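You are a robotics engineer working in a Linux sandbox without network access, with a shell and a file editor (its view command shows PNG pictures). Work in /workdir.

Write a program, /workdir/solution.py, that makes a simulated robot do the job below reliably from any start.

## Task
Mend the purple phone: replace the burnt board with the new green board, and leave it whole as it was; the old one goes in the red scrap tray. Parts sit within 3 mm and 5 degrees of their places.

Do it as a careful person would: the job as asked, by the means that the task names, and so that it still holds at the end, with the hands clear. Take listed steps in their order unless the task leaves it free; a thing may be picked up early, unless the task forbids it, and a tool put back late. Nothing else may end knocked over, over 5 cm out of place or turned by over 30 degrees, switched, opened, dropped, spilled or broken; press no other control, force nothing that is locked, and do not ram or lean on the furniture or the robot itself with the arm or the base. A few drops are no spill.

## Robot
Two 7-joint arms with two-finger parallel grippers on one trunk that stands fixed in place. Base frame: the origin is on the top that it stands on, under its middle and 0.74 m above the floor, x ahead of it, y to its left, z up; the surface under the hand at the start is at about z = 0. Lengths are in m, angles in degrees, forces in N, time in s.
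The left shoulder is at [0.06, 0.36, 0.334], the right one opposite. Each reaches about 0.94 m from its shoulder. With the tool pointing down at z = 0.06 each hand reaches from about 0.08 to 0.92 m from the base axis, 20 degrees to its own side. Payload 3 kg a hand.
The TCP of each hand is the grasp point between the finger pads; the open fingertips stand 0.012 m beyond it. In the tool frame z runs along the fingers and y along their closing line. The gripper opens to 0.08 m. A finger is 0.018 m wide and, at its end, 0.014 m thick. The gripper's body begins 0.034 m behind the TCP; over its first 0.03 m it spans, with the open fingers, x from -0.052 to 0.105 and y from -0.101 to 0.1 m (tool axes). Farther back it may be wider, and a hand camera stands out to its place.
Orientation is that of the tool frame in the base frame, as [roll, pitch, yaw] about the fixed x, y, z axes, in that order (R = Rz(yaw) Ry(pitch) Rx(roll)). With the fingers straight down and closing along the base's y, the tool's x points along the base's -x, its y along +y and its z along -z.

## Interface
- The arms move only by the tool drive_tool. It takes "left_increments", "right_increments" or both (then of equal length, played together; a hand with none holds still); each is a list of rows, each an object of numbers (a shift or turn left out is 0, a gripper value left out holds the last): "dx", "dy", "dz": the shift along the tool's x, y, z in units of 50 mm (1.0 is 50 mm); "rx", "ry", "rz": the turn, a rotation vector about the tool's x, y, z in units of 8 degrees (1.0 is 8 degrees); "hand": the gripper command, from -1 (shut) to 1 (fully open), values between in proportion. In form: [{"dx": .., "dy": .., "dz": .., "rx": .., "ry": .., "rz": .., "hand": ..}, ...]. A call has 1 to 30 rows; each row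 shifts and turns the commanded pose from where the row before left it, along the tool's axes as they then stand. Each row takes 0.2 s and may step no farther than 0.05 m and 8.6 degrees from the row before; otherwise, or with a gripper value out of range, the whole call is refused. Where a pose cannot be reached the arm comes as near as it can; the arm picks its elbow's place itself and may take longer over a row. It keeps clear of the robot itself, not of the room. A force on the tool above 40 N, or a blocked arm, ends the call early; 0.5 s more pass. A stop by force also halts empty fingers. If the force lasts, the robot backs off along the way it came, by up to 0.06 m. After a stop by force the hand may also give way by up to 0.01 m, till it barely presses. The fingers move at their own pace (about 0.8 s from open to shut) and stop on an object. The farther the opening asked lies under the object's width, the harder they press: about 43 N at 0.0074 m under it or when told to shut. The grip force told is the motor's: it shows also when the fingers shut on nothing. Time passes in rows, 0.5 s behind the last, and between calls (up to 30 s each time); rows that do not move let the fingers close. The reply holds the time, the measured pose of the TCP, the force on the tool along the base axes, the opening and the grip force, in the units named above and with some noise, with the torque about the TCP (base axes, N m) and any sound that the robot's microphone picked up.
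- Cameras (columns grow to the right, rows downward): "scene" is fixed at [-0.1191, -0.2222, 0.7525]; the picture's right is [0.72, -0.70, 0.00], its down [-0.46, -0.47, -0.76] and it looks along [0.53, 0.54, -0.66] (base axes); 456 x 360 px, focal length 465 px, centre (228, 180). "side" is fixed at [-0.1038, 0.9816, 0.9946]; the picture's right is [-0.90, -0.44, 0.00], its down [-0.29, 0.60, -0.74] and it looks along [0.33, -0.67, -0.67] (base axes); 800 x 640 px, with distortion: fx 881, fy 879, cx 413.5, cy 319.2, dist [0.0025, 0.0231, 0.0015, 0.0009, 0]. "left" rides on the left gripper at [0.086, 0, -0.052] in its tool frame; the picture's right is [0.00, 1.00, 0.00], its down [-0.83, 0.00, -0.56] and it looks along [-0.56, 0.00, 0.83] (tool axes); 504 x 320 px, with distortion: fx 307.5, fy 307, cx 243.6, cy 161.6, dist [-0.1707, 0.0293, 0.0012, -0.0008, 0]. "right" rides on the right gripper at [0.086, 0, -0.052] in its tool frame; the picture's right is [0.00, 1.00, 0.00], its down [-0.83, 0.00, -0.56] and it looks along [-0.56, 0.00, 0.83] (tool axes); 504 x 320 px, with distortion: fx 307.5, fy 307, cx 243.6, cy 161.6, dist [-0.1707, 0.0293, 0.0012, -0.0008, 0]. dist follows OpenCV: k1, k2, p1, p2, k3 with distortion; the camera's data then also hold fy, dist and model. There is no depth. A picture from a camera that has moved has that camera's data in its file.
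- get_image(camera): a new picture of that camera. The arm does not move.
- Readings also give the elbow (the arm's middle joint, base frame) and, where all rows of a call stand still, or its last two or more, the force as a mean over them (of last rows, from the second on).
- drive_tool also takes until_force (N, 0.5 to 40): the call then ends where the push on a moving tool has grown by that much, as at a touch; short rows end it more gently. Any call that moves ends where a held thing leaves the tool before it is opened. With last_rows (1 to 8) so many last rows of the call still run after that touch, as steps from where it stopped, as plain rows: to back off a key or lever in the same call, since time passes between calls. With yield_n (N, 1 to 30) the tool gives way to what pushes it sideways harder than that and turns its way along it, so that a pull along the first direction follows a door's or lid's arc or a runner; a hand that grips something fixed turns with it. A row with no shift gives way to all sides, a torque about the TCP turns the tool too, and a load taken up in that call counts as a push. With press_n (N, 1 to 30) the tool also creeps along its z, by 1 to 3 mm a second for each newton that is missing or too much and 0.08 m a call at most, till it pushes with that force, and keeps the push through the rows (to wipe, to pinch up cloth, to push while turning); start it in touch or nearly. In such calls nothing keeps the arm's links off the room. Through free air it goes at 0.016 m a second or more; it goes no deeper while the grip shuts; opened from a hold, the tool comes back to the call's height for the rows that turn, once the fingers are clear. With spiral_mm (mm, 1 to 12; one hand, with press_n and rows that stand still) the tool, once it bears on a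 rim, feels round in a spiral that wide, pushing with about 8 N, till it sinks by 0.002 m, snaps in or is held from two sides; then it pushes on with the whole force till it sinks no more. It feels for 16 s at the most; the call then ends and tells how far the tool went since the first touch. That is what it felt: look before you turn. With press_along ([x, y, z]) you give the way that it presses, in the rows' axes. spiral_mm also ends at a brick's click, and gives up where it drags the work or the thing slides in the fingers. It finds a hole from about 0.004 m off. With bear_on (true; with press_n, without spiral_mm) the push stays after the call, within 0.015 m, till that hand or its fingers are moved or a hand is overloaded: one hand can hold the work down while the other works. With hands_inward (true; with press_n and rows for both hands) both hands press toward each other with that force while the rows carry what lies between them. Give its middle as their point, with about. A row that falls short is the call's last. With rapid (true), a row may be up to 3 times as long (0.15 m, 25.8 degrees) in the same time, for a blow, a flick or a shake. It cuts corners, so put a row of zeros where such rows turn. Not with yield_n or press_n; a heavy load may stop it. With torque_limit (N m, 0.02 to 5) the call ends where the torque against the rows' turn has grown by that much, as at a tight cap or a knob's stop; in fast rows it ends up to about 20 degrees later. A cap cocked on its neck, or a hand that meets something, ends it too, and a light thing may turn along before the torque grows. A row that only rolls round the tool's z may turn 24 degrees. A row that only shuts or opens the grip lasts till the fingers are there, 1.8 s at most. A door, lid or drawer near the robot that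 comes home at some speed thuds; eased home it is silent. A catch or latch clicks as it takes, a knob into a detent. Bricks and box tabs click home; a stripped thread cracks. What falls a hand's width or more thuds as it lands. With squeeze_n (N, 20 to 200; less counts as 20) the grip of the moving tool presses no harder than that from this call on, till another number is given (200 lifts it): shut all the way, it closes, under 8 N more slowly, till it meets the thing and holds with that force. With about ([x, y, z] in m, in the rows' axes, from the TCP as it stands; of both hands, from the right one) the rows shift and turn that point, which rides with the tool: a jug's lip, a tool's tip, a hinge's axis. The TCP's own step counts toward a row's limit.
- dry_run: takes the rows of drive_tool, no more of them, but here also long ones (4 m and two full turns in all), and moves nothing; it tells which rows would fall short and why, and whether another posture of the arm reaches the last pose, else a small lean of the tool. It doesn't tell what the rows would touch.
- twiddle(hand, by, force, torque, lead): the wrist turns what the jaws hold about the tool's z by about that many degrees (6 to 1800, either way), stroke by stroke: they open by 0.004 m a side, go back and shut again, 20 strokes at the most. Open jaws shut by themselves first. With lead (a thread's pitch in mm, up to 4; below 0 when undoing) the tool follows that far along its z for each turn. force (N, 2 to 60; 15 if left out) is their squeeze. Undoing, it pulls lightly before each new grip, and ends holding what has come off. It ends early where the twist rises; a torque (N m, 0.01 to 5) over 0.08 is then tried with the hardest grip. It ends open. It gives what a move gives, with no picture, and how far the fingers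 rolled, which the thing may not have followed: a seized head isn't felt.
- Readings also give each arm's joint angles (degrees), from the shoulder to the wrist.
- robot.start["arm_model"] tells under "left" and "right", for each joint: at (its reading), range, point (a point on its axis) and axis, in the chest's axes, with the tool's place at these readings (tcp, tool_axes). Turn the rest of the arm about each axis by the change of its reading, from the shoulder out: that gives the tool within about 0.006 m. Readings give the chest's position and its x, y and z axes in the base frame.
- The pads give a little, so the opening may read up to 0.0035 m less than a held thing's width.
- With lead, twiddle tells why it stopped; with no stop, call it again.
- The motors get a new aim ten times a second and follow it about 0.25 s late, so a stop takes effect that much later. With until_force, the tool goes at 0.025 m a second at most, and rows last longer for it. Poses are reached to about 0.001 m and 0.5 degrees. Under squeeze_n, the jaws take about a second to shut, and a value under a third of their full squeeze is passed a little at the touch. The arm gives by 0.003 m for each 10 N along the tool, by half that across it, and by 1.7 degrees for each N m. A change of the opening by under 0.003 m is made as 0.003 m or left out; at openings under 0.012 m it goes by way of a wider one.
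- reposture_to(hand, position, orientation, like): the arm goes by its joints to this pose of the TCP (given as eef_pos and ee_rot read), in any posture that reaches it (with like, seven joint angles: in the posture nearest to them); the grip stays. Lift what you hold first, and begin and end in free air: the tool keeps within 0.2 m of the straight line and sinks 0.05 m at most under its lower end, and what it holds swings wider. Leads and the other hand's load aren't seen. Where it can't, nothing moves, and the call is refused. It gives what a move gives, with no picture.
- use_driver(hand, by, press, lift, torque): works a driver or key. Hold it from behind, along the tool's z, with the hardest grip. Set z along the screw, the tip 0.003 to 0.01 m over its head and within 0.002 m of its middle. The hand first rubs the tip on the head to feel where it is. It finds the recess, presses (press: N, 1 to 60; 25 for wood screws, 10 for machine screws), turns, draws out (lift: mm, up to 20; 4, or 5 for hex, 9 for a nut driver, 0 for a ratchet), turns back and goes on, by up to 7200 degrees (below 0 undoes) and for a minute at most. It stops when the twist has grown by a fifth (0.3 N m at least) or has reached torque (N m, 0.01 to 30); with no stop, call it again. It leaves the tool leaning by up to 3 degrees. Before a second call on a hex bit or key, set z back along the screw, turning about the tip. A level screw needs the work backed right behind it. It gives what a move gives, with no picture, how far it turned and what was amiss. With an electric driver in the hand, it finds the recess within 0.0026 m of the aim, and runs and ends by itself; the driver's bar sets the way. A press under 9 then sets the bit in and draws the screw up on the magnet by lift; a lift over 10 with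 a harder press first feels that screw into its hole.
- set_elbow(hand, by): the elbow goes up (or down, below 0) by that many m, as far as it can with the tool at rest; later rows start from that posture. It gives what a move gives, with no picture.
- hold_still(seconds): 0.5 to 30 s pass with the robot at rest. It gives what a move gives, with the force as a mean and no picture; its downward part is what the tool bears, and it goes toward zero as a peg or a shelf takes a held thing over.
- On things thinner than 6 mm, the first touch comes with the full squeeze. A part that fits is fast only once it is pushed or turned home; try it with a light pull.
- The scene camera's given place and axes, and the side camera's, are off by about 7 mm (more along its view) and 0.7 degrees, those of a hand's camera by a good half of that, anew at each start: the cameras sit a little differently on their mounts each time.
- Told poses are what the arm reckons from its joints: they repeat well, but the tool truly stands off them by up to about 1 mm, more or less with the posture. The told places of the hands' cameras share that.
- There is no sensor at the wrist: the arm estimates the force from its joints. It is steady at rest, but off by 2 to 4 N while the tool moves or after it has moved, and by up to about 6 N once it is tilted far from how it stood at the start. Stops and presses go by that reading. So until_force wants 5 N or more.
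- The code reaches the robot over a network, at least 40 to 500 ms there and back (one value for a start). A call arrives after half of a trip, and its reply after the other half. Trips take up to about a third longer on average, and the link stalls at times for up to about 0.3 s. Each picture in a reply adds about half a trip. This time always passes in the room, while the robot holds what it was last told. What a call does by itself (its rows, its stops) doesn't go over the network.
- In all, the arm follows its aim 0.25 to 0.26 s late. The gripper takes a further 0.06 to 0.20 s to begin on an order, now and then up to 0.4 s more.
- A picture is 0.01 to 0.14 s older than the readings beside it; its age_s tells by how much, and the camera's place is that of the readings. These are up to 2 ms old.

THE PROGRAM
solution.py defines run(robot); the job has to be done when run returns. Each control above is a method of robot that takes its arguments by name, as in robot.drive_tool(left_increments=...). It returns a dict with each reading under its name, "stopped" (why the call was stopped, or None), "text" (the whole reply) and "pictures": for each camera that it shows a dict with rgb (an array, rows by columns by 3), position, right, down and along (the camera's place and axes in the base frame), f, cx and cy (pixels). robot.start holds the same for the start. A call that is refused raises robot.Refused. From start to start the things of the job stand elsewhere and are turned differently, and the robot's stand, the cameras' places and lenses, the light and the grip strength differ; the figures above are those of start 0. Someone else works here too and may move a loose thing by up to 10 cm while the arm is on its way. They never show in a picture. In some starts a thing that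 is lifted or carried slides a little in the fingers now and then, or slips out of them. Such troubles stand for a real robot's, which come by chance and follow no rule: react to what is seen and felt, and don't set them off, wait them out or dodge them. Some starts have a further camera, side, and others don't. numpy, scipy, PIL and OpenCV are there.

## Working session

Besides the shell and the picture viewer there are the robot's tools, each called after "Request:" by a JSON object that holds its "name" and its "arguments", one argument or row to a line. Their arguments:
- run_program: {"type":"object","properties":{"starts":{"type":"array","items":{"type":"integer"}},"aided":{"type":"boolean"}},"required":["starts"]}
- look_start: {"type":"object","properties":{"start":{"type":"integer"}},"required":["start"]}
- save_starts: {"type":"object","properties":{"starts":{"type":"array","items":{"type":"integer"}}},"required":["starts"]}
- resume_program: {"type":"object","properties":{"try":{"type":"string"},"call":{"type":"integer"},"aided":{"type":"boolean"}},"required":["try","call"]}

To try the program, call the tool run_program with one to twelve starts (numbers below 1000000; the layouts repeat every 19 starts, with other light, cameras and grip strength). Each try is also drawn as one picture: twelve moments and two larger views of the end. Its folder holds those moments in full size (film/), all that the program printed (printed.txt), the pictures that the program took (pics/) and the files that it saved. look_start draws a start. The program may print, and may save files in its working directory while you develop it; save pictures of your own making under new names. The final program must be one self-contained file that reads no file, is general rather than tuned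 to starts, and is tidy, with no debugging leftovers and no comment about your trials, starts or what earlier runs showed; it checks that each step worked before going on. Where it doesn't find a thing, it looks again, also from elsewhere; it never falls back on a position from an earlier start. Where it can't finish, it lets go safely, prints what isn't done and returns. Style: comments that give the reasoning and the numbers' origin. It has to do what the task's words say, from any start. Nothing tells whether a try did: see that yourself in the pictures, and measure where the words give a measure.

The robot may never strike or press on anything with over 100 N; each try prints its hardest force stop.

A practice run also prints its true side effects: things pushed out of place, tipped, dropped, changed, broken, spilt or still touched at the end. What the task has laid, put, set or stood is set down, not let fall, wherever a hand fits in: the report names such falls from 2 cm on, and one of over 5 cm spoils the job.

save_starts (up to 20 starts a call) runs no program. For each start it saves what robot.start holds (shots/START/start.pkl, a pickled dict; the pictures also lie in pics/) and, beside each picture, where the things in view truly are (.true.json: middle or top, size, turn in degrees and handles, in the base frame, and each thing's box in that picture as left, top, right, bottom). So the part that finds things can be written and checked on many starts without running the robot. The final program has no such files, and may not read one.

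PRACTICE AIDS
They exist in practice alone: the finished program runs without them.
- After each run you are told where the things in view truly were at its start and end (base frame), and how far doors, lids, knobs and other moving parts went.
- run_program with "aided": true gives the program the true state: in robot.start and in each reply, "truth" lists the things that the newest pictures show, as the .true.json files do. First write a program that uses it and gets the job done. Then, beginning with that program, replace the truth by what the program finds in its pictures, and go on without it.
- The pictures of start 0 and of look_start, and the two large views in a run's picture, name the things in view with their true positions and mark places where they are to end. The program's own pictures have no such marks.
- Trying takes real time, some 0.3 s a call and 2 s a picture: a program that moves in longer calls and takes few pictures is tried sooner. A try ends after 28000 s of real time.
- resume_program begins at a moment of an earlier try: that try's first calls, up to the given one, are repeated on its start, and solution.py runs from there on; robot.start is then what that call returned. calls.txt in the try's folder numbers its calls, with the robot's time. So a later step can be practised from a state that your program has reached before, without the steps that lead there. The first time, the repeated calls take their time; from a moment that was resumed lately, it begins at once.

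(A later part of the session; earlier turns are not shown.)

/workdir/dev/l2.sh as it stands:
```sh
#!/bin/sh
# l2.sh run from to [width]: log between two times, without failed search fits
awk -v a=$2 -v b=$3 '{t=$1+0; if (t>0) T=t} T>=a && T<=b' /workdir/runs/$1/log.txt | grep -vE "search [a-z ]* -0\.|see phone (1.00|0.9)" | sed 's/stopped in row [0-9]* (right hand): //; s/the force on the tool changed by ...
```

```bash
cd /workdir; dev/l2.sh 058_start434 48 312 175 | grep -vE "hunt/search|HUNT|TAKE|trying again|LIMIT" | head -34; grep -n "" runs/058_start434/calls.txt | awk -F'[: ]' '$3>122 && $3<133' | cut -c1-40; grep -H "DRAG" runs/0[3-5]*/log.txt | cut -d: -f1 | uniq -c | tr '\n' ' ' | sed 's/runs\///g; s/\/log.txt//g; s/  */ /g'
```

```text
 48.4 DROP back cover [([26, -54, 21], 7.0, 36)]
 55.3 grasp [ 0.1 10.9 26.1] turn -9 rel tilt 34 tool [303.1 42.1 44.6 yaw -0.0 tilt 0.0] room 0 bite 0.0
 83.5 #13 see back cover 0.98 [302.8 48.0 16.5 yaw 7.0 tilt 34.5] T ([0.302, 0.046, 0.021], 7.0, 36)
 83.5 grasp [ 0. 10.9 26.1] turn -8 rel tilt 34 tool [303.5 42.2 44.2 yaw -0.0 tilt 0.0] room 0 bite 0.0
 83.5 DRAG back cover 
 89.9 stop: touch [303.6 43.2 46.0 yaw 0.1 tilt 0.2] F [-3.4 2.3 3.6] gap 0.0
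 91.7 stop: the force on the tool passed its limit at 40 N (the reading [303.9 37.0 43.1 yaw 0.1 tilt 0.3] F [-2.4 1. 0.5] gap 0.0
 99.0 grasp [ 0.1 10.1 26.2] turn -6 rel tilt 32 tool [299.4 41.1 43.1 yaw -0.0 tilt 0.0] room 0 bite 0.0
 124.5 #16 see back cover 0.98 [299.3 46.6 15.7 yaw 5.5 tilt 32.3] T ([0.298, 0.044, 0.02], 6.0, 33)
 124.5 grasp [ 0.1 10.1 26.2] turn -6 rel tilt 32 tool [299.8 41.1 43.3 yaw 0.0 tilt 0.0] room 0 bite 0.0
 124.5 DRAG back cover 
 130.6 stop: touch [300.0 41.3 45.2 yaw 0.1 tilt 0.2] F [-2.1 2.1 -1.3] gap 0.0
 131.6 stop: the force on the tool passed its limit at 127 N (the readin [300.1 41.3 47.0 yaw 0.1 tilt 0.3] F [-2. 2.4 0.3] gap 0.0
 138.8 grasp [ 0. 10.2 26.2] turn -6 rel tilt 32 tool [299.3 41.5 43.3 yaw 0.0 tilt 0.0] room 0 bite 0.0
 164.5 #19 see back cover 0.99 [299.2 46.9 15.6 yaw 5.4 tilt 32.4] T ([0.298, 0.045, 0.02], 6.0, 33)
 164.5 grasp [ 0. 10.2 26.2] turn -6 rel tilt 32 tool [299.7 41.4 43.2 yaw -0.0 tilt 0.0] room 0 bite 0.0
 164.5 DRAG back cover 
 170.7 stop: touch [299.4 42.0 44.6 yaw -0.1 tilt 0.1] F [-1.5 1.5 3.7] gap 0.0
 173.4 stop: the force on the tool passed its limit at 95 N (the readin [299.7 28.1 36.5 yaw -0.1 tilt 0.1] F [-3. 0. 0.6] gap 0.0
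 180.9 grasp [ 0.1 10.1 26.2] turn -7 rel tilt 32 tool [298.5 43.1 43.1 yaw -0.0 tilt 0.0] room 0 bite 0.0
 207.0 #22 see back cover 0.97 [298.4 48.5 15.6 yaw 5.7 tilt 32.2] T ([0.297, 0.046, 0.02], 6.0, 33)
 207.0 grasp [ 0.1 10.1 26.2] turn -7 rel tilt 32 tool [298.9 43.1 43.1 yaw 0.0 tilt 0.0] room 0 bite 0.0
 207.0 DRAG back cover 
 213.2 stop: touch [299.2 43.5 45.1 yaw 0.1 tilt 0.2] F [-1.1 0.5 1. ] gap 0.0
 226.7 grasp [ 0.1 10.1 26.2] turn -7 rel tilt 32 tool [298.3 43.8 43.0 yaw 0.0 tilt 0.0] room 0 bite 0.0
 254.0 #25 see back cover 0.99 [298.3 49.3 15.4 yaw 5.7 tilt 32.2] T ([0.297, 0.047, 0.02], 6.0, 33)
 254.0 grasp [ 0.1 10.1 26.2] turn -7 rel tilt 32 tool [298.8 43.9 43.0 yaw -0.0 tilt 0.0] room 0 bite 0.0
 254.0 DRAG back cover 
 260.0 stop: touch [298.5 44.2 45.1 yaw 0.1 tilt 0.1] F [-2.5 -0.3 0.8] gap 0.0
 261.4 stop: the force on the tool passed its limit at 40 N (the reading [299.5 40.3 43.4 yaw 0.1 tilt 0.2] F [-1.6 -0.6 1.5] gap 0.0
 269.0 grasp [ 0. 10.2 26.2] turn -7 rel tilt 32 tool [298.1 43.9 43.7 yaw 0.0 tilt 0.0] room 0 bite 0.0
 297.1 #28 see back cover 0.99 [298.0 49.4 15.7 yaw 5.6 tilt 32.4] T ([0.297, 0.047, 0.02], 6.0, 33)
 297.1 grasp [ 0. 10.2 26.2] turn -7 rel tilt 32 tool [298.5 44.0 43.3 yaw 0.0 tilt 0.0] room 0 bite 0.0
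 297.1 DRAG back cover 
70:70 122.5 s drive_tool
71:71 123.5 s drive_tool
72:72 124.5 s drive_tool
73:73 124.5 s get_image
74:74 124.9 s dry_run
75:75 126.5 s drive_tool
76:76 127.6 s drive_tool
77:77 130.6 s drive_tool
78:78 131.6 s drive_tool
79:79 132.6 s drive_tool
 1 030_start131 1 030_start134 5 034_start173 1 034_start175 2 048_start7 1 050_start13 1 054_start16 1 055_start434 2 056_start421 1 056_start423 1 056_start425 1 056_start434 1 058_start421 7 058_start434 
```

```bash
cd /workdir; ls; wc -l src/*; grep -n "def drag" -A75 src/p5_job.py
```

```text
__pycache__
dev
pics
runs
shots
solution.py
src
start0
tmp
   84 src/p1_frames.py
  222 src/p2_shapes.py
  338 src/p3_vision.py
  200 src/p4_hand.py
  717 src/p5_job.py
 1561 total
391:    def drag(self, part, touch):
392-        """Slides a part that leaves the fingers no room into the open, under their shut tips."""
393-        hand = self.hand
394-        target = self.tray.frame if self.over_tray(part) else self.free_spot(part, touch[:2, 3])
395-        way = (target - touch)[:2, 3]
396-        way *= min(1, 0.04 / (norm(way) + MM))
397-        hand.grip(0.0)
398-        hand.lower(touch, 0.008)
399-        hand.move(level(*way) @ hand.aim, step=0.001, trust=0, press_n=5)  # any harder, it jams
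400-        hand.aim = hand.tool
401-        self.rise(HOVER)
402-
403-    def pull(self, part, catches):
404-        """Pulls a part out of its catch. While that holds, the arm stays short of its aim.
405-
406-        The holder's near end lifts at 14 N, and a catch may take a little more. Short tugs, ever
407-        harder, then add the holder's inertia to its weight: the aim is taken back within 0.2 s,
408-        long before the arm is there.
409-        """
410-        hand, start = self.hand, self.hand.aim
411-        self.holder.shape = draw_holder()  # the cover is no guide to it any more
412-        try:
413-            for tug in (0, 0.04, 0.05, 0.07, 0.09):
414-                if tug:
415-                    hand.drive([{"dz": -tug / 0.05}, {"dz": (tug + 0.002) / 0.05}], rapid=True)
416-                    hand.aim = up(-0.002) @ hand.aim
417-                hand.move(up(0.01) @ start, step=0.001, trust=0)
418-                if hand.aim[2, 3] - hand.tool[2, 3] < 0.003 and hand.force[2] > -8:
419-                    part.seated = False
420-                    return
421-            hand.move(up(0.001) @ start, step=0.001, trust=0)
422-            raise Trouble("it did not come off")
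423-        finally:
424-            part.seated &= hand.open_catches <= catches  # it may pop and then leave the fingers
425-
426-    # ----- putting a part down
427-
428-    def carry(self, frame):
429-        """Carries the held part low to over that frame, and looks how it sits by then."""
430-        goal = at_height(frame, self.mat() + CARRY) @ inv(self.hold)
431-        self.hand.travel(self.raised(goal, CARRY), step=0.02)
432-        view = self.look()
433-        self.measure_hold(view)
434-        return view
435-
436-    def release(self, room):
437-        """Opens to room more than the held part's width, and rises."""
438-        hand, part, width = self.hand, self.held, self.hand.gap + MM
439-        part.frame, self.held = hand.tool @ self.hold, None
440-        hand.grip(width + 0.006)  # the first step frees it without a jerk
441-        if room > 0.006:
442-            hand.grip(width + room)
443-        hand.aim = hand.tool
444-        self.rise(HOVER)
445-
446-    def set_down(self, frame, room):
447-        """Lowers the held part till it touches at that frame, lets go, and sees where it lies."""
448-        part = self.held
449-        self.hand.lower(frame @ inv(self.hold), 0.005)
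450-        self.release(room)
451-        part.frame = frame
452-        self.sight(self.look(), part)
453-
454-    def free_spot(self, part, wish, reach=0.02):
455-        """The bare mat nearest to the place wished for that has room for the part and the fingers.
456-
457-        reach is how far it has to stay from the leaflet's foot, for the hand's sake.
458-        """
459-        empty = np.ones_like(self.bare)
460-        for other in self.placed():
461-            x, y, _ = np.moveaxis(apply(inv(other.frame), self.plan), -1, 0)
462-            for x0, x1, y0, y1, _ in other.shape.blocks if other is not part else ():
463-                empty[(x0 < x) & (x < x1) & (y0 < y) & (y < y1)] = 0
464-        free = self.plan[..., 0] < self.leaflet - reach - 0.015
465-        free &= norm(self.plan[..., :2] - SHOULDERS[1], axis=-1) > 0.26  # the left arm's base
466-        x0, x1, _, y1 = part.shape.bounds()
```

```bash
cd /workdir; grep -n "def drag" -A75 tmp/src_v5/p5_job.py; cat dev/build.sh; cat dev/dragtest.py
```

```text
389:    def drag(self, part, touch):
390-        """Slides a part that leaves the fingers no room into the open, under their shut tips."""
391-        hand = self.hand
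392-        target = self.tray.frame if self.over_tray(part) else self.free_spot(part, touch[:2, 3])
393-        way = (target - touch)[:2, 3]
394-        way *= min(1, 0.04 / (norm(way) + MM))
395-        hand.grip(0.0)
396-        hand.lower(touch, 0.008)
397-        rest = hand.force
398-        for _ in range(8):  # in strokes that keep the push at 8 N, as a leaning part sinks
399-            push = (hand.force - rest)[2]
400-            hand.move(level(*way / 8, (push - 8) * 0.3 * MM) @ hand.aim, step=0.0015, trust=0)
401-        self.rise(HOVER)
402-
403-    def pull(self, part, catches):
404-        """Pulls a part out of its catch. While that holds, the arm stays short of its aim.
405-
406-        The holder's near end lifts at 14 N, and a catch may take a little more. Short tugs, ever
407-        harder, then add the holder's inertia to its weight: the aim is taken back within 0.2 s,
408-        long before the arm is there.
409-        """
410-        hand, start = self.hand, self.hand.aim
411-        self.holder.shape = draw_holder()  # the cover is no guide to it any more
412-        try:
413-            for tug in (0, 0.04, 0.05, 0.07, 0.09):
414-                if tug:
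415-                    hand.drive([{"dz": -tug / 0.05}, {"dz": (tug + 0.002) / 0.05}], rapid=True)
416-                    hand.aim = up(-0.002) @ hand.aim
417-                hand.move(up(0.01) @ start, step=0.001, trust=0)
418-                if hand.aim[2, 3] - hand.tool[2, 3] < 0.003 and hand.force[2] > -8:
419-                    part.seated = False
420-                    return
421-            hand.move(up(0.001) @ start, step=0.001, trust=0)
422-            raise Trouble("it did not come off")
423-        finally:
424-            part.seated &= hand.open_catches <= catches  # it may pop and then leave the fingers
425-
426-    # ----- putting a part down
427-
428-    def carry(self, frame):
429-        """Carries the held part low to over that frame, and looks how it sits by then."""
430-        goal = at_height(frame, self.mat() + CARRY) @ inv(self.hold)
431-        self.hand.travel(self.raised(goal, CARRY), step=0.02)
432-        view = self.look()
433-        self.measure_hold(view)
434-        return view
435-
436-    def release(self, room):
437-        """Opens to room more than the held part's width, and rises."""
438-        hand, part, width = self.hand, self.held, self.hand.gap + MM
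439-        part.frame, self.held = hand.tool @ self.hold, None
440-        hand.grip(width + 0.006)  # the first step frees it without a jerk
441-        if room > 0.006:
442-            hand.grip(width + room)
443-        hand.aim = hand.tool
444-        self.rise(HOVER)
445-
446-    def set_down(self, frame, room):
447-        """Lowers the held part till it touches at that frame, lets go, and sees where it lies."""
448-        part = self.held
449-        self.hand.lower(frame @ inv(self.hold), 0.005)
450-        self.release(room)
451-        part.frame = frame
452-        self.sight(self.look(), part)
453-
454-    def free_spot(self, part, wish, reach=0.02):
455-        """The bare mat nearest to the place wished for that has room for the part and the fingers.
456-
457-        reach is how far it has to stay from the leaflet's foot, for the hand's sake.
458-        """
459-        empty = np.ones_like(self.bare)
460-        for other in self.placed():
461-            x, y, _ = np.moveaxis(apply(inv(other.frame), self.plan), -1, 0)
462-            for x0, x1, y0, y1, _ in other.shape.blocks if other is not part else ():
463-                empty[(x0 < x) & (x < x1) & (y0 < y) & (y < y1)] = 0
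464-        free = self.plan[..., 0] < self.leaflet - reach - 0.015
#!/bin/sh
cd /workdir
python - <<'PY'
import re,glob
s='\n\n\n'.join(open(f).read().strip('\n') for f in sorted(glob.glob('/workdir/src/p*.py')))+'\n'
open('/workdir/tmp/clean.py','w').write(s)
PY
if [ "$1" = clean ]; then cp tmp/clean.py solution.py; else cat tmp/clean.py dev/dbg.py $1 > solution.py; fi
python -m py_compile solution.py && wc -l tmp/clean.py

def run(robot):
    h = Hand(robot, 'right')
    builtins.print(xyz(h.tool), h.gap)
    for k in range(5):
        if k == 0: rest = h.force
        try:
            h.move(level(0, -0.005, 0) @ h.aim, step=0.0008, trust=0, press_n=4)
        except Trouble as t: builtins.print(str(t)[:80])
        builtins.print(xyz(h.tool), h.force - rest)
        h.aim = at_height(h.aim, h.tool[2, 3] - 0.0012)
    h.aim = h.tool; h.rise(0.1)
```

```bash
cd /workdir; cat src/p1_frames.py src/p2_shapes.py
```

```text
"""Mend the purple phone: swap its burnt port board for the new green one.

The right hand takes off the cover, the aerial, the battery and the speaker and lays them on the
mat, puts the burnt board in the scrap tray, and then snaps in the new board and the four parts in
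reverse order. Everything is found with the right hand's camera, by fitting the things' edges.

Frames are 4 x 4 matrices in m. Drawings of things are in mm. Angles are in degrees.
"""
import itertools
import re
from functools import partial

import cv2
import numpy as np
from numpy.linalg import inv, norm
from scipy.spatial.transform import Rotation

MM = 0.001


class Trouble(Exception):
    """A step did not work. It may be tried again after a new look."""


class Stuck(Exception):
    """The job cannot be finished."""


# ---------------------------------------------------------------------------------------- frames

def pose(shift=(0, 0, 0), spin=(0, 0, 0)):
    frame = np.eye(4)
    frame[:3, :3] = Rotation.from_rotvec(spin, degrees=True).as_matrix()
    frame[:3, 3] = shift
    return frame


def level(x, y, z=0.0, yaw=0.0):
    return pose((x, y, z), (0, 0, yaw))


def up(height):
    return level(0, 0, height)


def down(x, y, z, yaw=0.0, lean=0.0):
    """The tool pointing down. A lean above 0 turns its camera toward straight down."""
    return level(x, y, z, yaw) @ pose(spin=(0, 180 + lean, 0))


def nudge(change):
    """A frame from three shifts in mm and three turns in degrees."""
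    return pose(np.asarray(change[:3]) * MM, change[3:])


def at_height(frame, z):
    return up(z - frame[2, 3]) @ frame


def apply(frame, points):
    return points @ frame[:3, :3].T + frame[:3, 3]


def spin_of(frame):
    return Rotation.from_matrix(frame[:3, :3]).as_rotvec(degrees=True)


def yaw_of(frame):
    """Taken from the y axis, which a thing shares with the tool that holds it."""
    return np.degrees(np.arctan2(-frame[0, 1], frame[1, 1]))


def tilt_of(frame):
    return np.degrees(np.arccos(min(abs(frame[2, 2]), 1.0)))


def wrap(angle):
    return (angle + 180) % 360 - 180


def close_to(a, b, distance, angle):
    return norm(a[:3, 3] - b[:3, 3]) < distance and norm(spin_of(inv(a) @ b)) < angle


# -------------------------------------------------------------------------------------- drawings

# Typical colours in the hand camera. Only differences between them are used, so the light's
# brightness and cast hardly matter.
COLOURS = dict(blue=(25, 110, 150), black=(20, 20, 20), dark=(50, 50, 55), grey=(100, 100, 105),
               silver=(160, 160, 160), white=(190, 190, 190), purple=(80, 40, 120),
               gold=(150, 110, 35), green=(30, 105, 50), brown=(70, 45, 25), red=(150, 30, 25))


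class Shape:
    """A thing drawn from above: coloured patches to find it by, and edge points to measure it by.

    Edges run anticlockwise round their inside. Each point has a tangent, the step in colour from
    inside to outside (none for an outline, which may stand before anything), and a drop: where a
    side wall faces the camera, the outline is the wall's foot, that much lower.
    """

    def __init__(self, top=0.0, slack=1, fair=0.6, turn=180):
        self.top = top * MM  # the height at which the patches are sought
        self.slack = slack  # the pixels by which an edge may miss and still agree
        self.fair = fair  # the share of edges that must agree where the thing is expected
        self.turn = turn  # how far it is sought turned either way: 90 if both ends look alike
        self.patches = []
        self.edges = np.zeros((0, 10))
        self.blocks = []  # what the fingers must keep off; a part is gripped by its first block
        self.underside = None  # for a part, the drawing of it lying upside down

    def block(self, x0, x1, y0, y1, top):
        self.blocks.append(np.multiply((x0, x1, y0, y1, top), MM))

    def patch(self, x0, x1, y0, y1, colour):
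        self.patches.append((x0 * MM, x1 * MM, y0 * MM, y1 * MM, COLOURS[colour]))

    def point(self, place, tangent, colours, drop=0.0):
        step = np.zeros(3)
        if colours:
            inside, outside = colours.split()
            step = np.subtract(COLOURS[outside], COLOURS[inside])
            step = step / norm(step)
        row = np.r_[np.multiply(place, MM), tangent, step, drop * MM]
        self.edges = np.vstack([self.edges, row])

    def line(self, a, b, count, colours=None, drop=0.0):
        run = np.subtract(b, a)
        for share in (np.arange(count) + 0.5) / count:
            self.point(a + share * run, run / norm(run), colours, drop)

    def box(self, x0, x1, y0, y1, z, sides, colours=None, drop=0.0, corner=1.0):
        """sides gives the number of points on the near, left, far and right side."""
        ends = (((x0, y1 - corner), (x0, y0 + corner)), ((x1 - corner, y1), (x0 + corner, y1)),
                ((x1, y0 + corner), (x1, y1 - corner)), ((x0 + corner, y0), (x1 - corner, y0)))
        for (a, b), count in zip(ends, sides):
            self.line((*a, z), (*b, z), count, colours, drop)

    def arc(self, x, y, radius, z, angles, colours):
        for a in np.radians(angles):
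            self.point((x + radius * np.cos(a), y + radius * np.sin(a), z),
                       (-np.sin(a), np.cos(a), 0), colours)

    def bounds(self):
        """x0, x1, y0, y1 of the whole thing, in m."""
        sides = np.array([patch[:4] for patch in self.patches])
        return sides[:, 0].min(), sides[:, 1].max(), sides[:, 2].min(), sides[:, 3].max()


# All dimensions below were measured in close pictures of the calibrated hand camera. A drawing's
# x runs along the phone toward its lens, its y to the left and its z up from the thing's underside.

def draw_fingers(gap):
    """In the tool frame: the pads' tips, and the seams between the pads and their white backs."""
    shape, half = Shape(), gap / 2 / MM
    shape.line((9, half + 7.5, 9.5), (9, half + 2, 9.5), 5, "black silver")
    shape.line((9, -half - 2, 9.5), (9, -half - 7.5, 9.5), 5, "black silver")
    shape.line((9, half + 9.15, -2), (9, half + 9.15, 8), 8, "black white")
    shape.line((9, -half - 9.15, 8), (9, -half - 9.15, -2), 8, "black white")
    return shape


def draw_holder():
    """The holder's base and near jaw, which stay in view while the hand works on the phone.

    The base's near edge is left out: its glossy wall mirrors the mat.
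    """
    shape = Shape(top=14, slack=1.5, turn=90)  # the jaw's edges are rounded
    shape.patch(-85, 85, -60, 60, "dark")
    shape.patch(-75, -63, -24, 24, "silver")
    shape.patch(63, 75, -24, 24, "silver")
    shape.box(-85, 85, -59.7, 59.7, 13.85, (0, 24, 0, 24), "dark blue", drop=13, corner=6)
    shape.box(-74.2, -63.8, -23.65, 23.65, 29.55, (16, 5, 16, 5), "silver dark")
    shape.block(-85, 85, -60, 60, 14)
    shape.block(-75, 93, -24, 24, 30)  # the jaws and their screw
    shape.block(-63, 63, -28, 28, 31)  # the open phone
    shape.block(26, 63, -26, 26, 38)  # its main board and lens
    return shape


def draw_rest():
    """The block on which the new board is laid out, in that board's frame lowered to the mat."""
    shape = Shape()
    shape.block(-21, 31, -32, 32, 13)
    return shape


def draw_tray():
    shape = Shape(top=16, slack=2, fair=0.5, turn=90)  # rounded, and partly behind a held board
    shape.patch(-42.5, 42.5, -55, 55, "red")
    shape.box(-42.3, 42.3, -54.8, 54.8, 19.3, (16, 12, 16, 12), "red blue", drop=16, corner=12)
    shape.block(-43, 43, -55, 55, 4)
    for side in (1, -1):
        shape.block(41 * side - 2, 41 * side + 2, -55, 55, 20)
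        shape.block(-43, 43, 53 * side - 2, 53 * side + 2, 20)
    return shape


def draw_underside(x0, x1, y1, top, colour, floor=None):
    """Any part's underside is a plain oblong. floor is its height where it is not at the top."""
    shape = Shape(top=top, slack=1.5, turn=90)  # its edges are rounded
    shape.block(x0, x1, -y1, y1, top)
    shape.patch(x0, x1, -y1, y1, colour)
    shape.box(x0, x1, -y1, y1, floor or top, (16, 0, 16, 0), corner=4)
    shape.box(x0, x1, -y1, y1, top, (0, 12, 0, 12), corner=(x1 - x0) / 10)
    return shape


def draw_cover():
    """Its ends mirror their surroundings, so the lens and the grille stand in for them."""
    shape = Shape(top=10.2, fair=0.75)  # its long sides alone would agree by 0.62
    shape.block(-63, 63, -29, 29, 10.2)
    shape.patch(-63, 63, -29, 29, "purple")
    shape.patch(42, 56, -2.5, 23.5, "black")
    shape.box(-63, 63, -29, 29, 9.15, (0, 30, 0, 30), drop=7.7, corner=9)
    shape.box(41.8, 56.05, -2.45, 23.4, 10.25, (6, 4, 6, 4), "black purple", corner=2.5)
    for hole in range(-4, 5):
        shape.arc(-52.1, 2.53 * hole, 0.58, 10.25, (0, 90, 180, 270), "black purple")
    shape.underside = draw_underside(-62.2, 62.2, 28.2, 9.2, "purple")  # its rim
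    return shape


def draw_phone():
    """The whole phone in its holder, where the cover's underside lies 30 mm up."""
    shape, cover = draw_holder(), draw_cover()
    cover.edges[:, 2] += 30 * MM
    shape.top, shape.slack, shape.turn = 30 * MM, 1, 180
    shape.patches += cover.patches
    shape.edges = np.vstack([shape.edges, cover.edges])
    return shape


def draw_aerial():
    shape = Shape(top=7.5)
    shape.block(-11, 11, -26.5, 26.5, 7.5)
    shape.patch(-11, 11, -26.5, 26.5, "black")
    shape.box(-10.5, 11, -26.3, 26.3, 7.5, (12, 0, 12, 0), drop=1, corner=3)
    for x, y0, y1, count in ((3.6, 11, 22, 6), (-3.15, 4.3, 10, 4), (4.8, -22, -5.6, 9)):
        shape.patch(x - 0.8, x + 0.8, y0, y1, "gold")
        shape.box(x - 0.8, x + 0.8, y0, y1, 7.5, (count, 0, count, 0), "gold dark")
    for y, x0, x1, count in ((22.2, -6.5, 3.4, 6), (10.45, -2.6, 3.6, 3), (-22.1, -6.5, 4.6, 6)):
        shape.patch(x0, x1, y - 0.8, y + 0.8, "gold")
        shape.box(x0, x1, y - 0.8, y + 0.8, 7.5, (0, count, 0, count), "gold dark")
    shape.underside = draw_underside(-11, 11, 26.5, 7.5, "black", floor=1.2)  # it is a bridge
    return shape


def draw_battery():
    shape = Shape(top=6.2)
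    shape.block(-30.3, 30.8, -22, 22, 6.2)
    shape.patch(-30.3, 25.4, -22, 22, "silver")
    shape.patch(25.4, 30.8, -22, 22, "gold")
    shape.patch(-25, -18, -13, 13, "grey")
    shape.box(-30.25, 25.4, -21.9, 21.9, 6.2, (0, 18, 0, 18), "silver dark")
    shape.box(-30.25, 25.4, -21.9, 21.9, 6.2, (14, 0, 0, 0), drop=5.2)
    shape.line((-30.25, 21, 6.2), (-30.25, -21, 6.2), 14, "silver dark")
    shape.line((25.4, 21, 6.2), (25.4, -21, 6.2), 12, "gold silver")
    shape.line((30.85, -21, 6.2), (30.85, 21, 6.2), 8, drop=5.2)
    shape.line((-17.9, -12, 6.2), (-17.9, 12, 6.2), 12, "dark white")  # the bar code's edge
    shape.underside = draw_underside(-30.3, 30.8, 22, 6.2, "silver")
    return shape


def draw_speaker():
    shape = Shape(top=5.3, turn=90)
    shape.block(-4.6, 4.5, -24, 24, 5.3)
    shape.patch(-4.6, 4.5, -24, 24, "silver")
    shape.patch(-3.2, 3, -9, 9, "dark")
    shape.box(-4.65, 4.45, -24, 24, 5.3, (14, 0, 14, 0), drop=4.4)
    shape.box(-3.23, 3.03, -6.6, 6.6, 5.3, (8, 0, 8, 0), "dark silver", corner=0)
    for side in (1, -1):
        shape.arc(-0.1, 6.6 * side, 3.13, 5.3, side * np.arange(30, 151, 30), "dark silver")
        shape.arc(-0.1, 18.4 * side, 1.8, 5.3, np.arange(0, 360, 45), "dark silver")
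    shape.underside = draw_underside(-4.6, 4.5, 24, 5.3, "silver")
    return shape


def draw_board(plate, blocks, port):
    """Both boards have one outline and differ in colour. The origin lies between the blocks."""
    shape = Shape(top=3)
    shape.block(-6, 2.3, -23, 23, 5.7)  # its two blocks as one
    shape.block(-7, 22.8, -23, 23, 1.25)
    shape.block(-8.5, -1.3, -4.2, 4.2, 4.25)  # the port
    shape.patch(-7, 12.3, -23, 23, plate)
    shape.patch(12.3, 22.8, -7, 7, "gold")
    shape.patch(-8.5, -1.3, -4.2, 4.2, port)
    shape.box(12.3, 22.8, -7, 7, 1, (0, 4, 6, 4))  # the flat cable
    shape.line((12.3, 6, 1.2), (12.3, -6, 1.2), 6, "gold " + plate)
    shape.line((18.7, 4.5, 1.1), (18.7, -4.5, 1.1), 5, "white dark")  # its bright pad
    shape.box(-8.5, -1.25, -4.2, 4.2, 4.25, (0, 3, 4, 3), port + " " + plate, drop=1.5)
    for y0, y1, inner in ((13, 23, (0, 0, 5, 5)), (-23, -13, (0, 5, 5, 0))):
        shape.patch(-6, 2.3, y0, y1, blocks)
        shape.box(-5.5, 2.3, y0, y1, 5.7, inner, blocks + " " + plate)
    for y0, y1 in ((7, 23), (-23, -7)):
        shape.box(-7.1, 12.3, y0, y1, 1.25, (5, 0, 5, 0), drop=0.85)

    under = shape.underside = Shape(top=5.7)  # it then rests on its blocks
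    under.block(-7, 12.3, -23, 23, 5.7)
    under.block(-8.5, 22.8, -7, 7, 5.7)
    under.patch(-7, 12.3, -23, 23, plate)
    under.patch(12.3, 22.8, -7, 7, "gold")
    under.box(-7.1, 12.3, -23, 23, 5.7, (16, 8, 16, 8))
    under.box(12.3, 22.8, -7, 7, 5.7, (0, 6, 8, 6), "gold blue")
    return shape
```

```bash
cd /workdir; cat src/p3_vision.py
```

```text
# ---------------------------------------------------------------------------------------- vision

def camera_frame(picture):
    axes = np.column_stack([picture["right"], picture["down"], picture["along"]])
    return pose(picture["position"], Rotation.from_matrix(axes).as_rotvec(degrees=True))


class View:
    """A picture of the hand camera, with the tool's frame and opening at that moment."""

    def __init__(self, picture, tool, gap, mount):
        self.rgb = picture["rgb"].astype(np.float32)
        self.lens, self.tool, self.gap = picture, tool, gap
        self.set_mount(mount)

    def set_mount(self, mount):
        self.camera = self.tool @ mount
        self.into_camera = inv(self.camera)

    def project(self, points):
        lens, ray = self.lens, apply(self.into_camera, points)
        depth = np.maximum(ray[..., 2], 0.001)
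        x, y = ray[..., 0] / depth, ray[..., 1] / depth
        k1, k2, p1, p2, k3 = lens.get("dist", np.zeros(5))
        r2 = np.minimum(x * x + y * y, 2.0)  # the lens formula folds back far outside the picture
        gain = 1 + r2 * (k1 + r2 * (k2 + r2 * k3))
        u = x * gain + 2 * p1 * x * y + p2 * (r2 + 2 * x * x)
        v = y * gain + 2 * p2 * x * y + p1 * (r2 + 2 * y * y)
        fx, fy = lens["f"], lens.get("fy", lens["f"])
        return np.stack([fx * u + lens["cx"], fy * v + lens["cy"]], -1)

    def shows(self, points, behind_fingers=False):
        """Which points lie in the picture and, unless that is allowed, not behind a finger."""
        pixels = self.project(points)
        seen = ((pixels > 3) & (pixels < np.subtract(self.rgb.shape[1::-1], 4))).all(-1)
        if not behind_fingers:
            into_tool = inv(self.tool)
            eye = apply(into_tool, self.camera[:3, 3])
            ray = apply(into_tool, points) - eye
            for x in (0.009, 0.0, -0.009):  # a finger's front, middle and back
                share = (x - eye[0]) / np.minimum(ray[..., 0], -1e-6)
                y = np.abs(eye[1] + share * ray[..., 1]) - self.gap / 2
                z = eye[2] + share * ray[..., 2]
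                thick = np.where(z < -0.004, 0.04, 0.015)  # it widens above its pad
                seen &= ~((share < 1.02) & (z < 0.013) & (y > -0.0008) & (y < thick))
        return seen

    def colours(self, points):
        pixels = self.project(points).astype(np.float32)
        return cv2.remap(self.rgb, pixels[..., 0], pixels[..., 1], cv2.INTER_LINEAR)


class Match:
    """The picture's edges that lie within reach pixels of a shape's points, sought across them."""

    def __init__(self, view, shape, frame, reach):
        place, tangent, step, drop = np.split(shape.edges, (3, 6, 9), axis=1)
        eye = apply(inv(frame), view.camera[:3, 3])
        wall_shows = ((eye - place) * np.cross(tangent, (0, 0, 1))).sum(1, keepdims=True) > 0
        self.points = place - wall_shows * drop * (0, 0, 1)
        pixels = view.project(apply(frame, self.points))
        along = view.project(apply(frame, self.points + 0.1 * MM * tangent)) - pixels
        along /= norm(along, axis=1, keepdims=True) + 1e-12
        self.across = np.c_[-along[:, 1], along[:, 0]]

        # Colour profiles in half pixels, each a mean over 4 px along the edge against the grain.
        offsets = np.arange(-reach - 1.5, reach + 1.6, 0.5)
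        grid = (pixels[:, None, None] + offsets[:, None, None] * self.across[:, None, None]
                + np.arange(-1.5, 2)[:, None] * along[:, None, None])
        grid = grid.reshape(len(place), -1, 2).astype(np.float32)
        profile = cv2.remap(view.rgb, grid[..., 0], grid[..., 1], cv2.INTER_CUBIC,
                            borderMode=cv2.BORDER_REPLICATE).reshape(len(place), -1, 4, 3).mean(2)
        slope = (profile[:, 4:] + profile[:, 3:-1] - profile[:, 1:-3] - profile[:, :-4]) / 2
        slope = np.where(step.any(1, keepdims=True), (slope * step[:, None]).sum(2),
                         norm(slope, axis=2))

        # The strongest peak, nearer ones preferred, placed finely by a parabola.
        before, peak, after, offsets = slope[:, :-2], slope[:, 1:-1], slope[:, 2:], offsets[3:-3]
        peak = np.where((peak >= before) & (peak > after), peak, 0)
        index = (peak * np.exp(-0.5 * (offsets / (0.8 * reach)) ** 2)).argmax(1)
        before, peak, after = (a[np.arange(len(place)), index] for a in (before, peak, after))
        fine = 0.25 * (before - after) / np.minimum(before - 2 * peak + after, -1e-6)
        miss = offsets[index] + np.clip(fine, -0.25, 0.25)
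        self.found = pixels + miss[:, None] * self.across

        # The grain gives steps of up to about 4 grey levels. A shape without patches is the
        # fingers' own, which they cannot hide.
        self.seen = view.shows(apply(frame, self.points), behind_fingers=not shape.patches)
        self.weight = self.seen * np.clip((peak - 4) / 15, 0, 1)
        self.agrees = self.seen & (peak > 7) & (np.abs(miss) < shape.slack)

    def errors(self, view, frame):
        pixels = view.project(apply(frame, self.points))
        return ((pixels - self.found) * self.across).sum(1) * self.weight


def agreement(sights):
    """The share of the visible edge points that have an edge within a pixel.

    Half of all points are counted at least, so that a thing mostly out of view can't score high.
    """
    matches = [Match(view, shape, frame, 2 * shape.slack) for view, shape, frame in sights]
    seen = np.concatenate([match.seen for match in matches])
    return sum(match.agrees.sum() for match in matches) / max(seen.sum(), len(seen) / 2)


def adjust(sights_for, spread, reaches):
    """Finds the numbers that lay drawings on pictures; returns them and the agreement.

    sights_for(numbers) lists (view, shape, frame), and spread is how far each number may be
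    expected to lie from 0. The reach narrows from round to round, and so does the error beyond
    which a point counts less (robust Gauss-Newton).
    """
    spread = np.asarray(spread, float)
    unit = np.eye(len(spread))
    scaled = np.zeros(len(spread))
    for reach in reaches:
        matches = [Match(*sight, reach) for sight in sights_for(scaled * spread)]

        def errors(trial):
            return np.concatenate([match.errors(view, frame) for match, (view, _, frame)
                                   in zip(matches, sights_for(trial * spread))])

        error = errors(scaled)
        slopes = np.column_stack([(errors(scaled + 0.001 * e) - error) / 0.001 for e in unit])
        for _ in range(5):
            weighted = slopes.T / (1 + (error / (0.2 * reach)) ** 2)
            change = np.linalg.solve(weighted @ slopes + unit, weighted @ error + scaled)
            scaled, error = scaled - change, error - slopes @ change
    return scaled * spread, agreement(sights_for(scaled * spread))


# How far a thing may be from where it is thought to be: shifts in mm, turns in degrees.
LYING = (4, 4, 0.3, 0.05, 0.05, 4)
HELD = (3, 0.5, 1, 0.3, 0.4, 0.7)
ASKEW = (4, 4, 4, 10, 10, 6)
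WIDE = (10, 7, 5, 3, 2, 2)  # the reaches for a fit that starts from a rough guess
SURE, GOOD, FAIR = 0.8, 0.75, 0.66  # agreements that wrong fits hardly ever, seldom, at times reach


def refine(views, shape, frame, spread, reaches=(7, 5, 3, 2, 2)):
    """The shape's frame as the pictures show it, starting from a near guess, and its agreement."""
    change, score = adjust(lambda change: [(view, shape, frame @ nudge(change)) for view in views],
                           spread, reaches)
    return frame @ nudge(change), score


def score_of(fit):
    return fit[1]


def track(view, shape, frame, spread):
    """As refine, but it also starts from up to 6 mm along x, where few edges give it a hold."""
    best = refine([view], shape, frame, spread)
    for shift in (-3, 3, -6, 6):
        if best[1] < SURE:
            start = frame @ level(shift * MM, 0)
            best = max(best, refine([view], shape, start, spread), key=score_of)
    return best


def hue_heavy(colours):
    """Colours with most of their brightness taken out, as shadows and glare change it most."""
    return colours - 0.6 * np.mean(colours, -1, keepdims=True)


def templates_of(shape, xs, ys):
    """The shape painted on that grid over each likely ground, and the cells that it covers."""
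    cell = xs[1] - xs[0]
    grounds = [COLOURS[ground] for ground in ("blue", "red", "grey")  # mat, tray, anything else
               if COLOURS[ground] != shape.patches[0][4]]  # red on red would match anything
    templates = np.tile(np.float32(grounds)[:, None, None], (1, len(xs), len(ys), 1))
    covered = np.zeros((len(xs), len(ys)), np.uint8)
    for x0, x1, y0, y1, colour in shape.patches:
        share = np.outer(np.clip(np.minimum(xs - x0, x1 - xs) / cell + 0.5, 0, 1),
                         np.clip(np.minimum(ys - y0, y1 - ys) / cell + 0.5, 0, 1))
        templates += share[..., None] * (colour - templates)
        covered |= share > 0.7
    return [hue_heavy(cv2.GaussianBlur(template, (0, 0), 0.6)) for template in templates], covered


def guesses(view, shape, around, radius, alone=False):
    """Level frames near the frame around where the view, seen from above, looks like the shape.

    Three cells of ground round it are compared too, or the shape alone, for it may lie across
    several things.
    """
    x0, x1, y0, y1 = shape.bounds()
    cell = max(x1 - x0, y1 - y0) / 32
    xs, ys = (np.arange(a - 3 * cell, b + 3.5 * cell, cell) for a, b in ((x0, x1), (y0, y1)))
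    templates, covered = templates_of(shape, xs, ys)
    templates, mask = (templates[:1], covered) if alone else (templates, None)
    steps = int(radius / cell)
    wide_x, wide_y = (axis[0] + cell * np.arange(-steps, len(axis) + steps) for axis in (xs, ys))
    plane = np.stack(np.broadcast_arrays(wide_x[:, None], wide_y, shape.top), -1)
    found = []
    for yaw in np.arange(-shape.turn, shape.turn, 10):
        turned = level(*around[:3, 3], yaw_of(around) + yaw)
        points = apply(turned, plane)
        seen, plan = view.shows(points), view.colours(points)
        if not seen.any():
            continue
        plan[~seen] = plan[seen].mean(0)
        plan = hue_heavy(cv2.GaussianBlur(plan, (0, 0), 0.6))
        likeness = np.max([cv2.matchTemplate(plan, template, cv2.TM_CCOEFF_NORMED, mask=mask)
                           for template in templates], 0)
        likeness[~(np.abs(likeness) <= 1)] = 0  # with a mask, it is undefined on plain ground
        likeness *= seen[len(xs) // 2:, len(ys) // 2:][:2 * steps + 1, :2 * steps + 1]
        for _ in range(2):  # the best two places, as a neighbour may look more alike
            row, column = np.unravel_index(likeness.argmax(), likeness.shape)
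            found.append((likeness[row, column],
                          turned @ level((row - steps) * cell, (column - steps) * cell)))
            likeness[max(row - 8, 0):row + 9, max(column - 8, 0):column + 9] = 0
    best = []
    for _, frame in sorted(found, key=lambda entry: -entry[0]):
        if len(best) < 8 and not any(close_to(frame, other, 8 * cell, 25) for other in best):
            best.append(frame)
    return best


def level_fits(views, shape, around, radius):
    """Fits of the shape lying level, in any turn, within radius of around and at its height."""
    return [refine(views, shape, start, LYING, WIDE)
            for view in views for start in guesses(view, shape, around, radius)]


def free_fits(views, shape, arounds, radius):
    """Fits of a shape that may also lean on something. Its height and tilt take two views."""
    leans = [pose(spin=(x, y, 0)) for x, y in ((0, 0), (20, 0), (-20, 0), (0, 20), (0, -20))]
    fits = []
    for view in views:
        starts = [start for around, alone in itertools.product(arounds, (False, True))
                  for start in guesses(view, shape, around, radius, alone)]
        fits += [refine(views, shape, start, LYING, WIDE) for start in starts]
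        rough = [refine([view], shape, start @ lean, ASKEW, WIDE)
                 for start, lean in itertools.product(starts, leans)]
        best = sorted(rough, key=score_of)[-15:]
        for (frame, _), farther in itertools.product(best, (0, -0.06, 0.06)):  # 10 mm on its ray
            frame = pose(farther * (frame - view.camera)[:3, 3]) @ frame
            frame, score = refine(views, shape, frame, ASKEW, WIDE + (2, 2))
            if tilt_of(frame) < 4:  # so little tilt is rather the views' own error
                frame, _ = refine(views, shape, level(*frame[:3, 3], yaw_of(frame)), LYING)
            fits.append((frame, score - 0.05))  # a freer fit always agrees a little better
    return fits


def marks_show(views, face, frame):
    """Whether a quarter of the edges inside a part's outline agree; hardly any do if it is plain."""
    x0, x1, y0, y1, _ = face.underside.patches[0]
    x, y = face.edges[:, :2].T
    inside = (x0 + MM < x) & (x < x1 - MM) & (y0 + MM < y) & (y < y1 - MM)
    matches = [Match(view, face, frame, 2) for view in views]
    return sum(4 * m.agrees[inside].sum() - m.seen[inside].sum() for m in matches) > 0


def fallen_fits(views, face, arounds, radius):
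    """A part's face and its underside, each with its fits.

    Much else has a plain outline, the part's own face too. So the underside has to lie where no
    face shows, and it counts as a good fit only if 0.93 of it agrees. With less than 0.9 it also
    has to lie level, as a rim or wall fits it fairly at some slant.
    """
    faces = [(frame, score) for frame, score in free_fits(views, face, arounds, radius)
             if score >= FAIR and marks_show(views, face, frame)]
    backs = [(frame, score - 0.93 + GOOD)
             for frame, score in free_fits(views, face.underside, arounds, radius)
             if tilt_of(frame) < (45 if score > 0.9 else 4)
             and not any(close_to(frame, other, 0.012, 181) for other, _ in faces)]
    return (face, faces), (face.underside, backs)


def tint(colours):
    """How far colours are from grey, and which way, whatever their brightness."""
    brightness = np.mean(colours, -1, keepdims=True)
    return (colours - brightness) / (brightness + 10)


def has_hue(colours, colour):
    """Gloss may wash a colour out to a fifth of its tint, so a little less than that is enough."""
    full = tint(np.array(colour))
    return tint(colours) @ full > 0.15 * (full @ full)


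def colour_fits(view, shape, frame):
    """A coloured thing must show its hue on a good third of it. That tells the boards apart."""
    x0, x1, y0, y1, colour = shape.patches[0]
    xs, ys = np.linspace(x0, x1, 12)[1:-1], np.linspace(y0, y1, 12)[1:-1]
    points = apply(frame, np.stack(np.broadcast_arrays(xs[:, None], ys, shape.top), -1))
    seen = view.shows(points)
    grey = np.ptp(colour) < 10
    return seen.any() and (grey or has_hue(view.colours(points)[seen], colour).mean() > 0.35)


def mount_from_fingers(views, told):
    """The camera's place on the hand, roughly, from where it sees the fingers.

    It may sit 15 mm off its told place, most along its view. A fit only closes in from about 3 mm
    across the view and 8 mm along it, so there are many starts, the likeliest first. Both fingers
    have to agree, as one alone fits from many places.
    """
    fingers = [draw_fingers(view.gap) for view in views]
    fits = []
    for steps in sorted(itertools.product(range(-4, 5), range(-3, 4), range(-3, 4)), key=norm):
        start = told @ pose(np.multiply(steps, (4, 4, 7)) * MM)

        def sights(change):
            for view in views:
                view.set_mount(start @ nudge(change))
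            return [(view, shape, view.tool) for view, shape in zip(views, fingers)]

        change, _ = adjust(sights, (5, 5, 10, 0.1, 0.1, 0.4), (20, 14, 10, 6, 4, 2))
        score = np.mean([Match(*sight, 2).agrees for sight in sights(change)])
        fits.append((start @ nudge(change), score))
        if score > 0.97:
            break
    return max(fits, key=score_of)[0]


def mount_from_phone(views, mount, phone, frame):
    """The camera's place on the hand and the phone's frame, finely, and their agreement.

    The fingers fix the camera's place, and the level phone fixes its turn. The phone may shift
    from view to view, as the tool truly stands up to 1 mm off each told pose.
    """
    fingers = [draw_fingers(view.gap) for view in views]

    def sights(numbers):
        found = []
        for view, shape, shift in zip(views, fingers, numbers[7:].reshape(-1, 3)):
            view.set_mount(mount @ nudge(numbers[:6]))
            found.append((view, shape, view.tool))
            found.append((view, phone, frame @ level(*shift * MM, numbers[6])))
        return found

    spread = (3, 3, 3, 0.6, 0.6, 0.6, 2) + (3, 3, 3) * len(views)
    numbers, score = adjust(sights, spread, WIDE + (2,))
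    shift = numbers[7:].reshape(-1, 3).mean(0)
    return mount @ nudge(numbers[:6]), frame @ level(*shift * MM, numbers[6]), score
```

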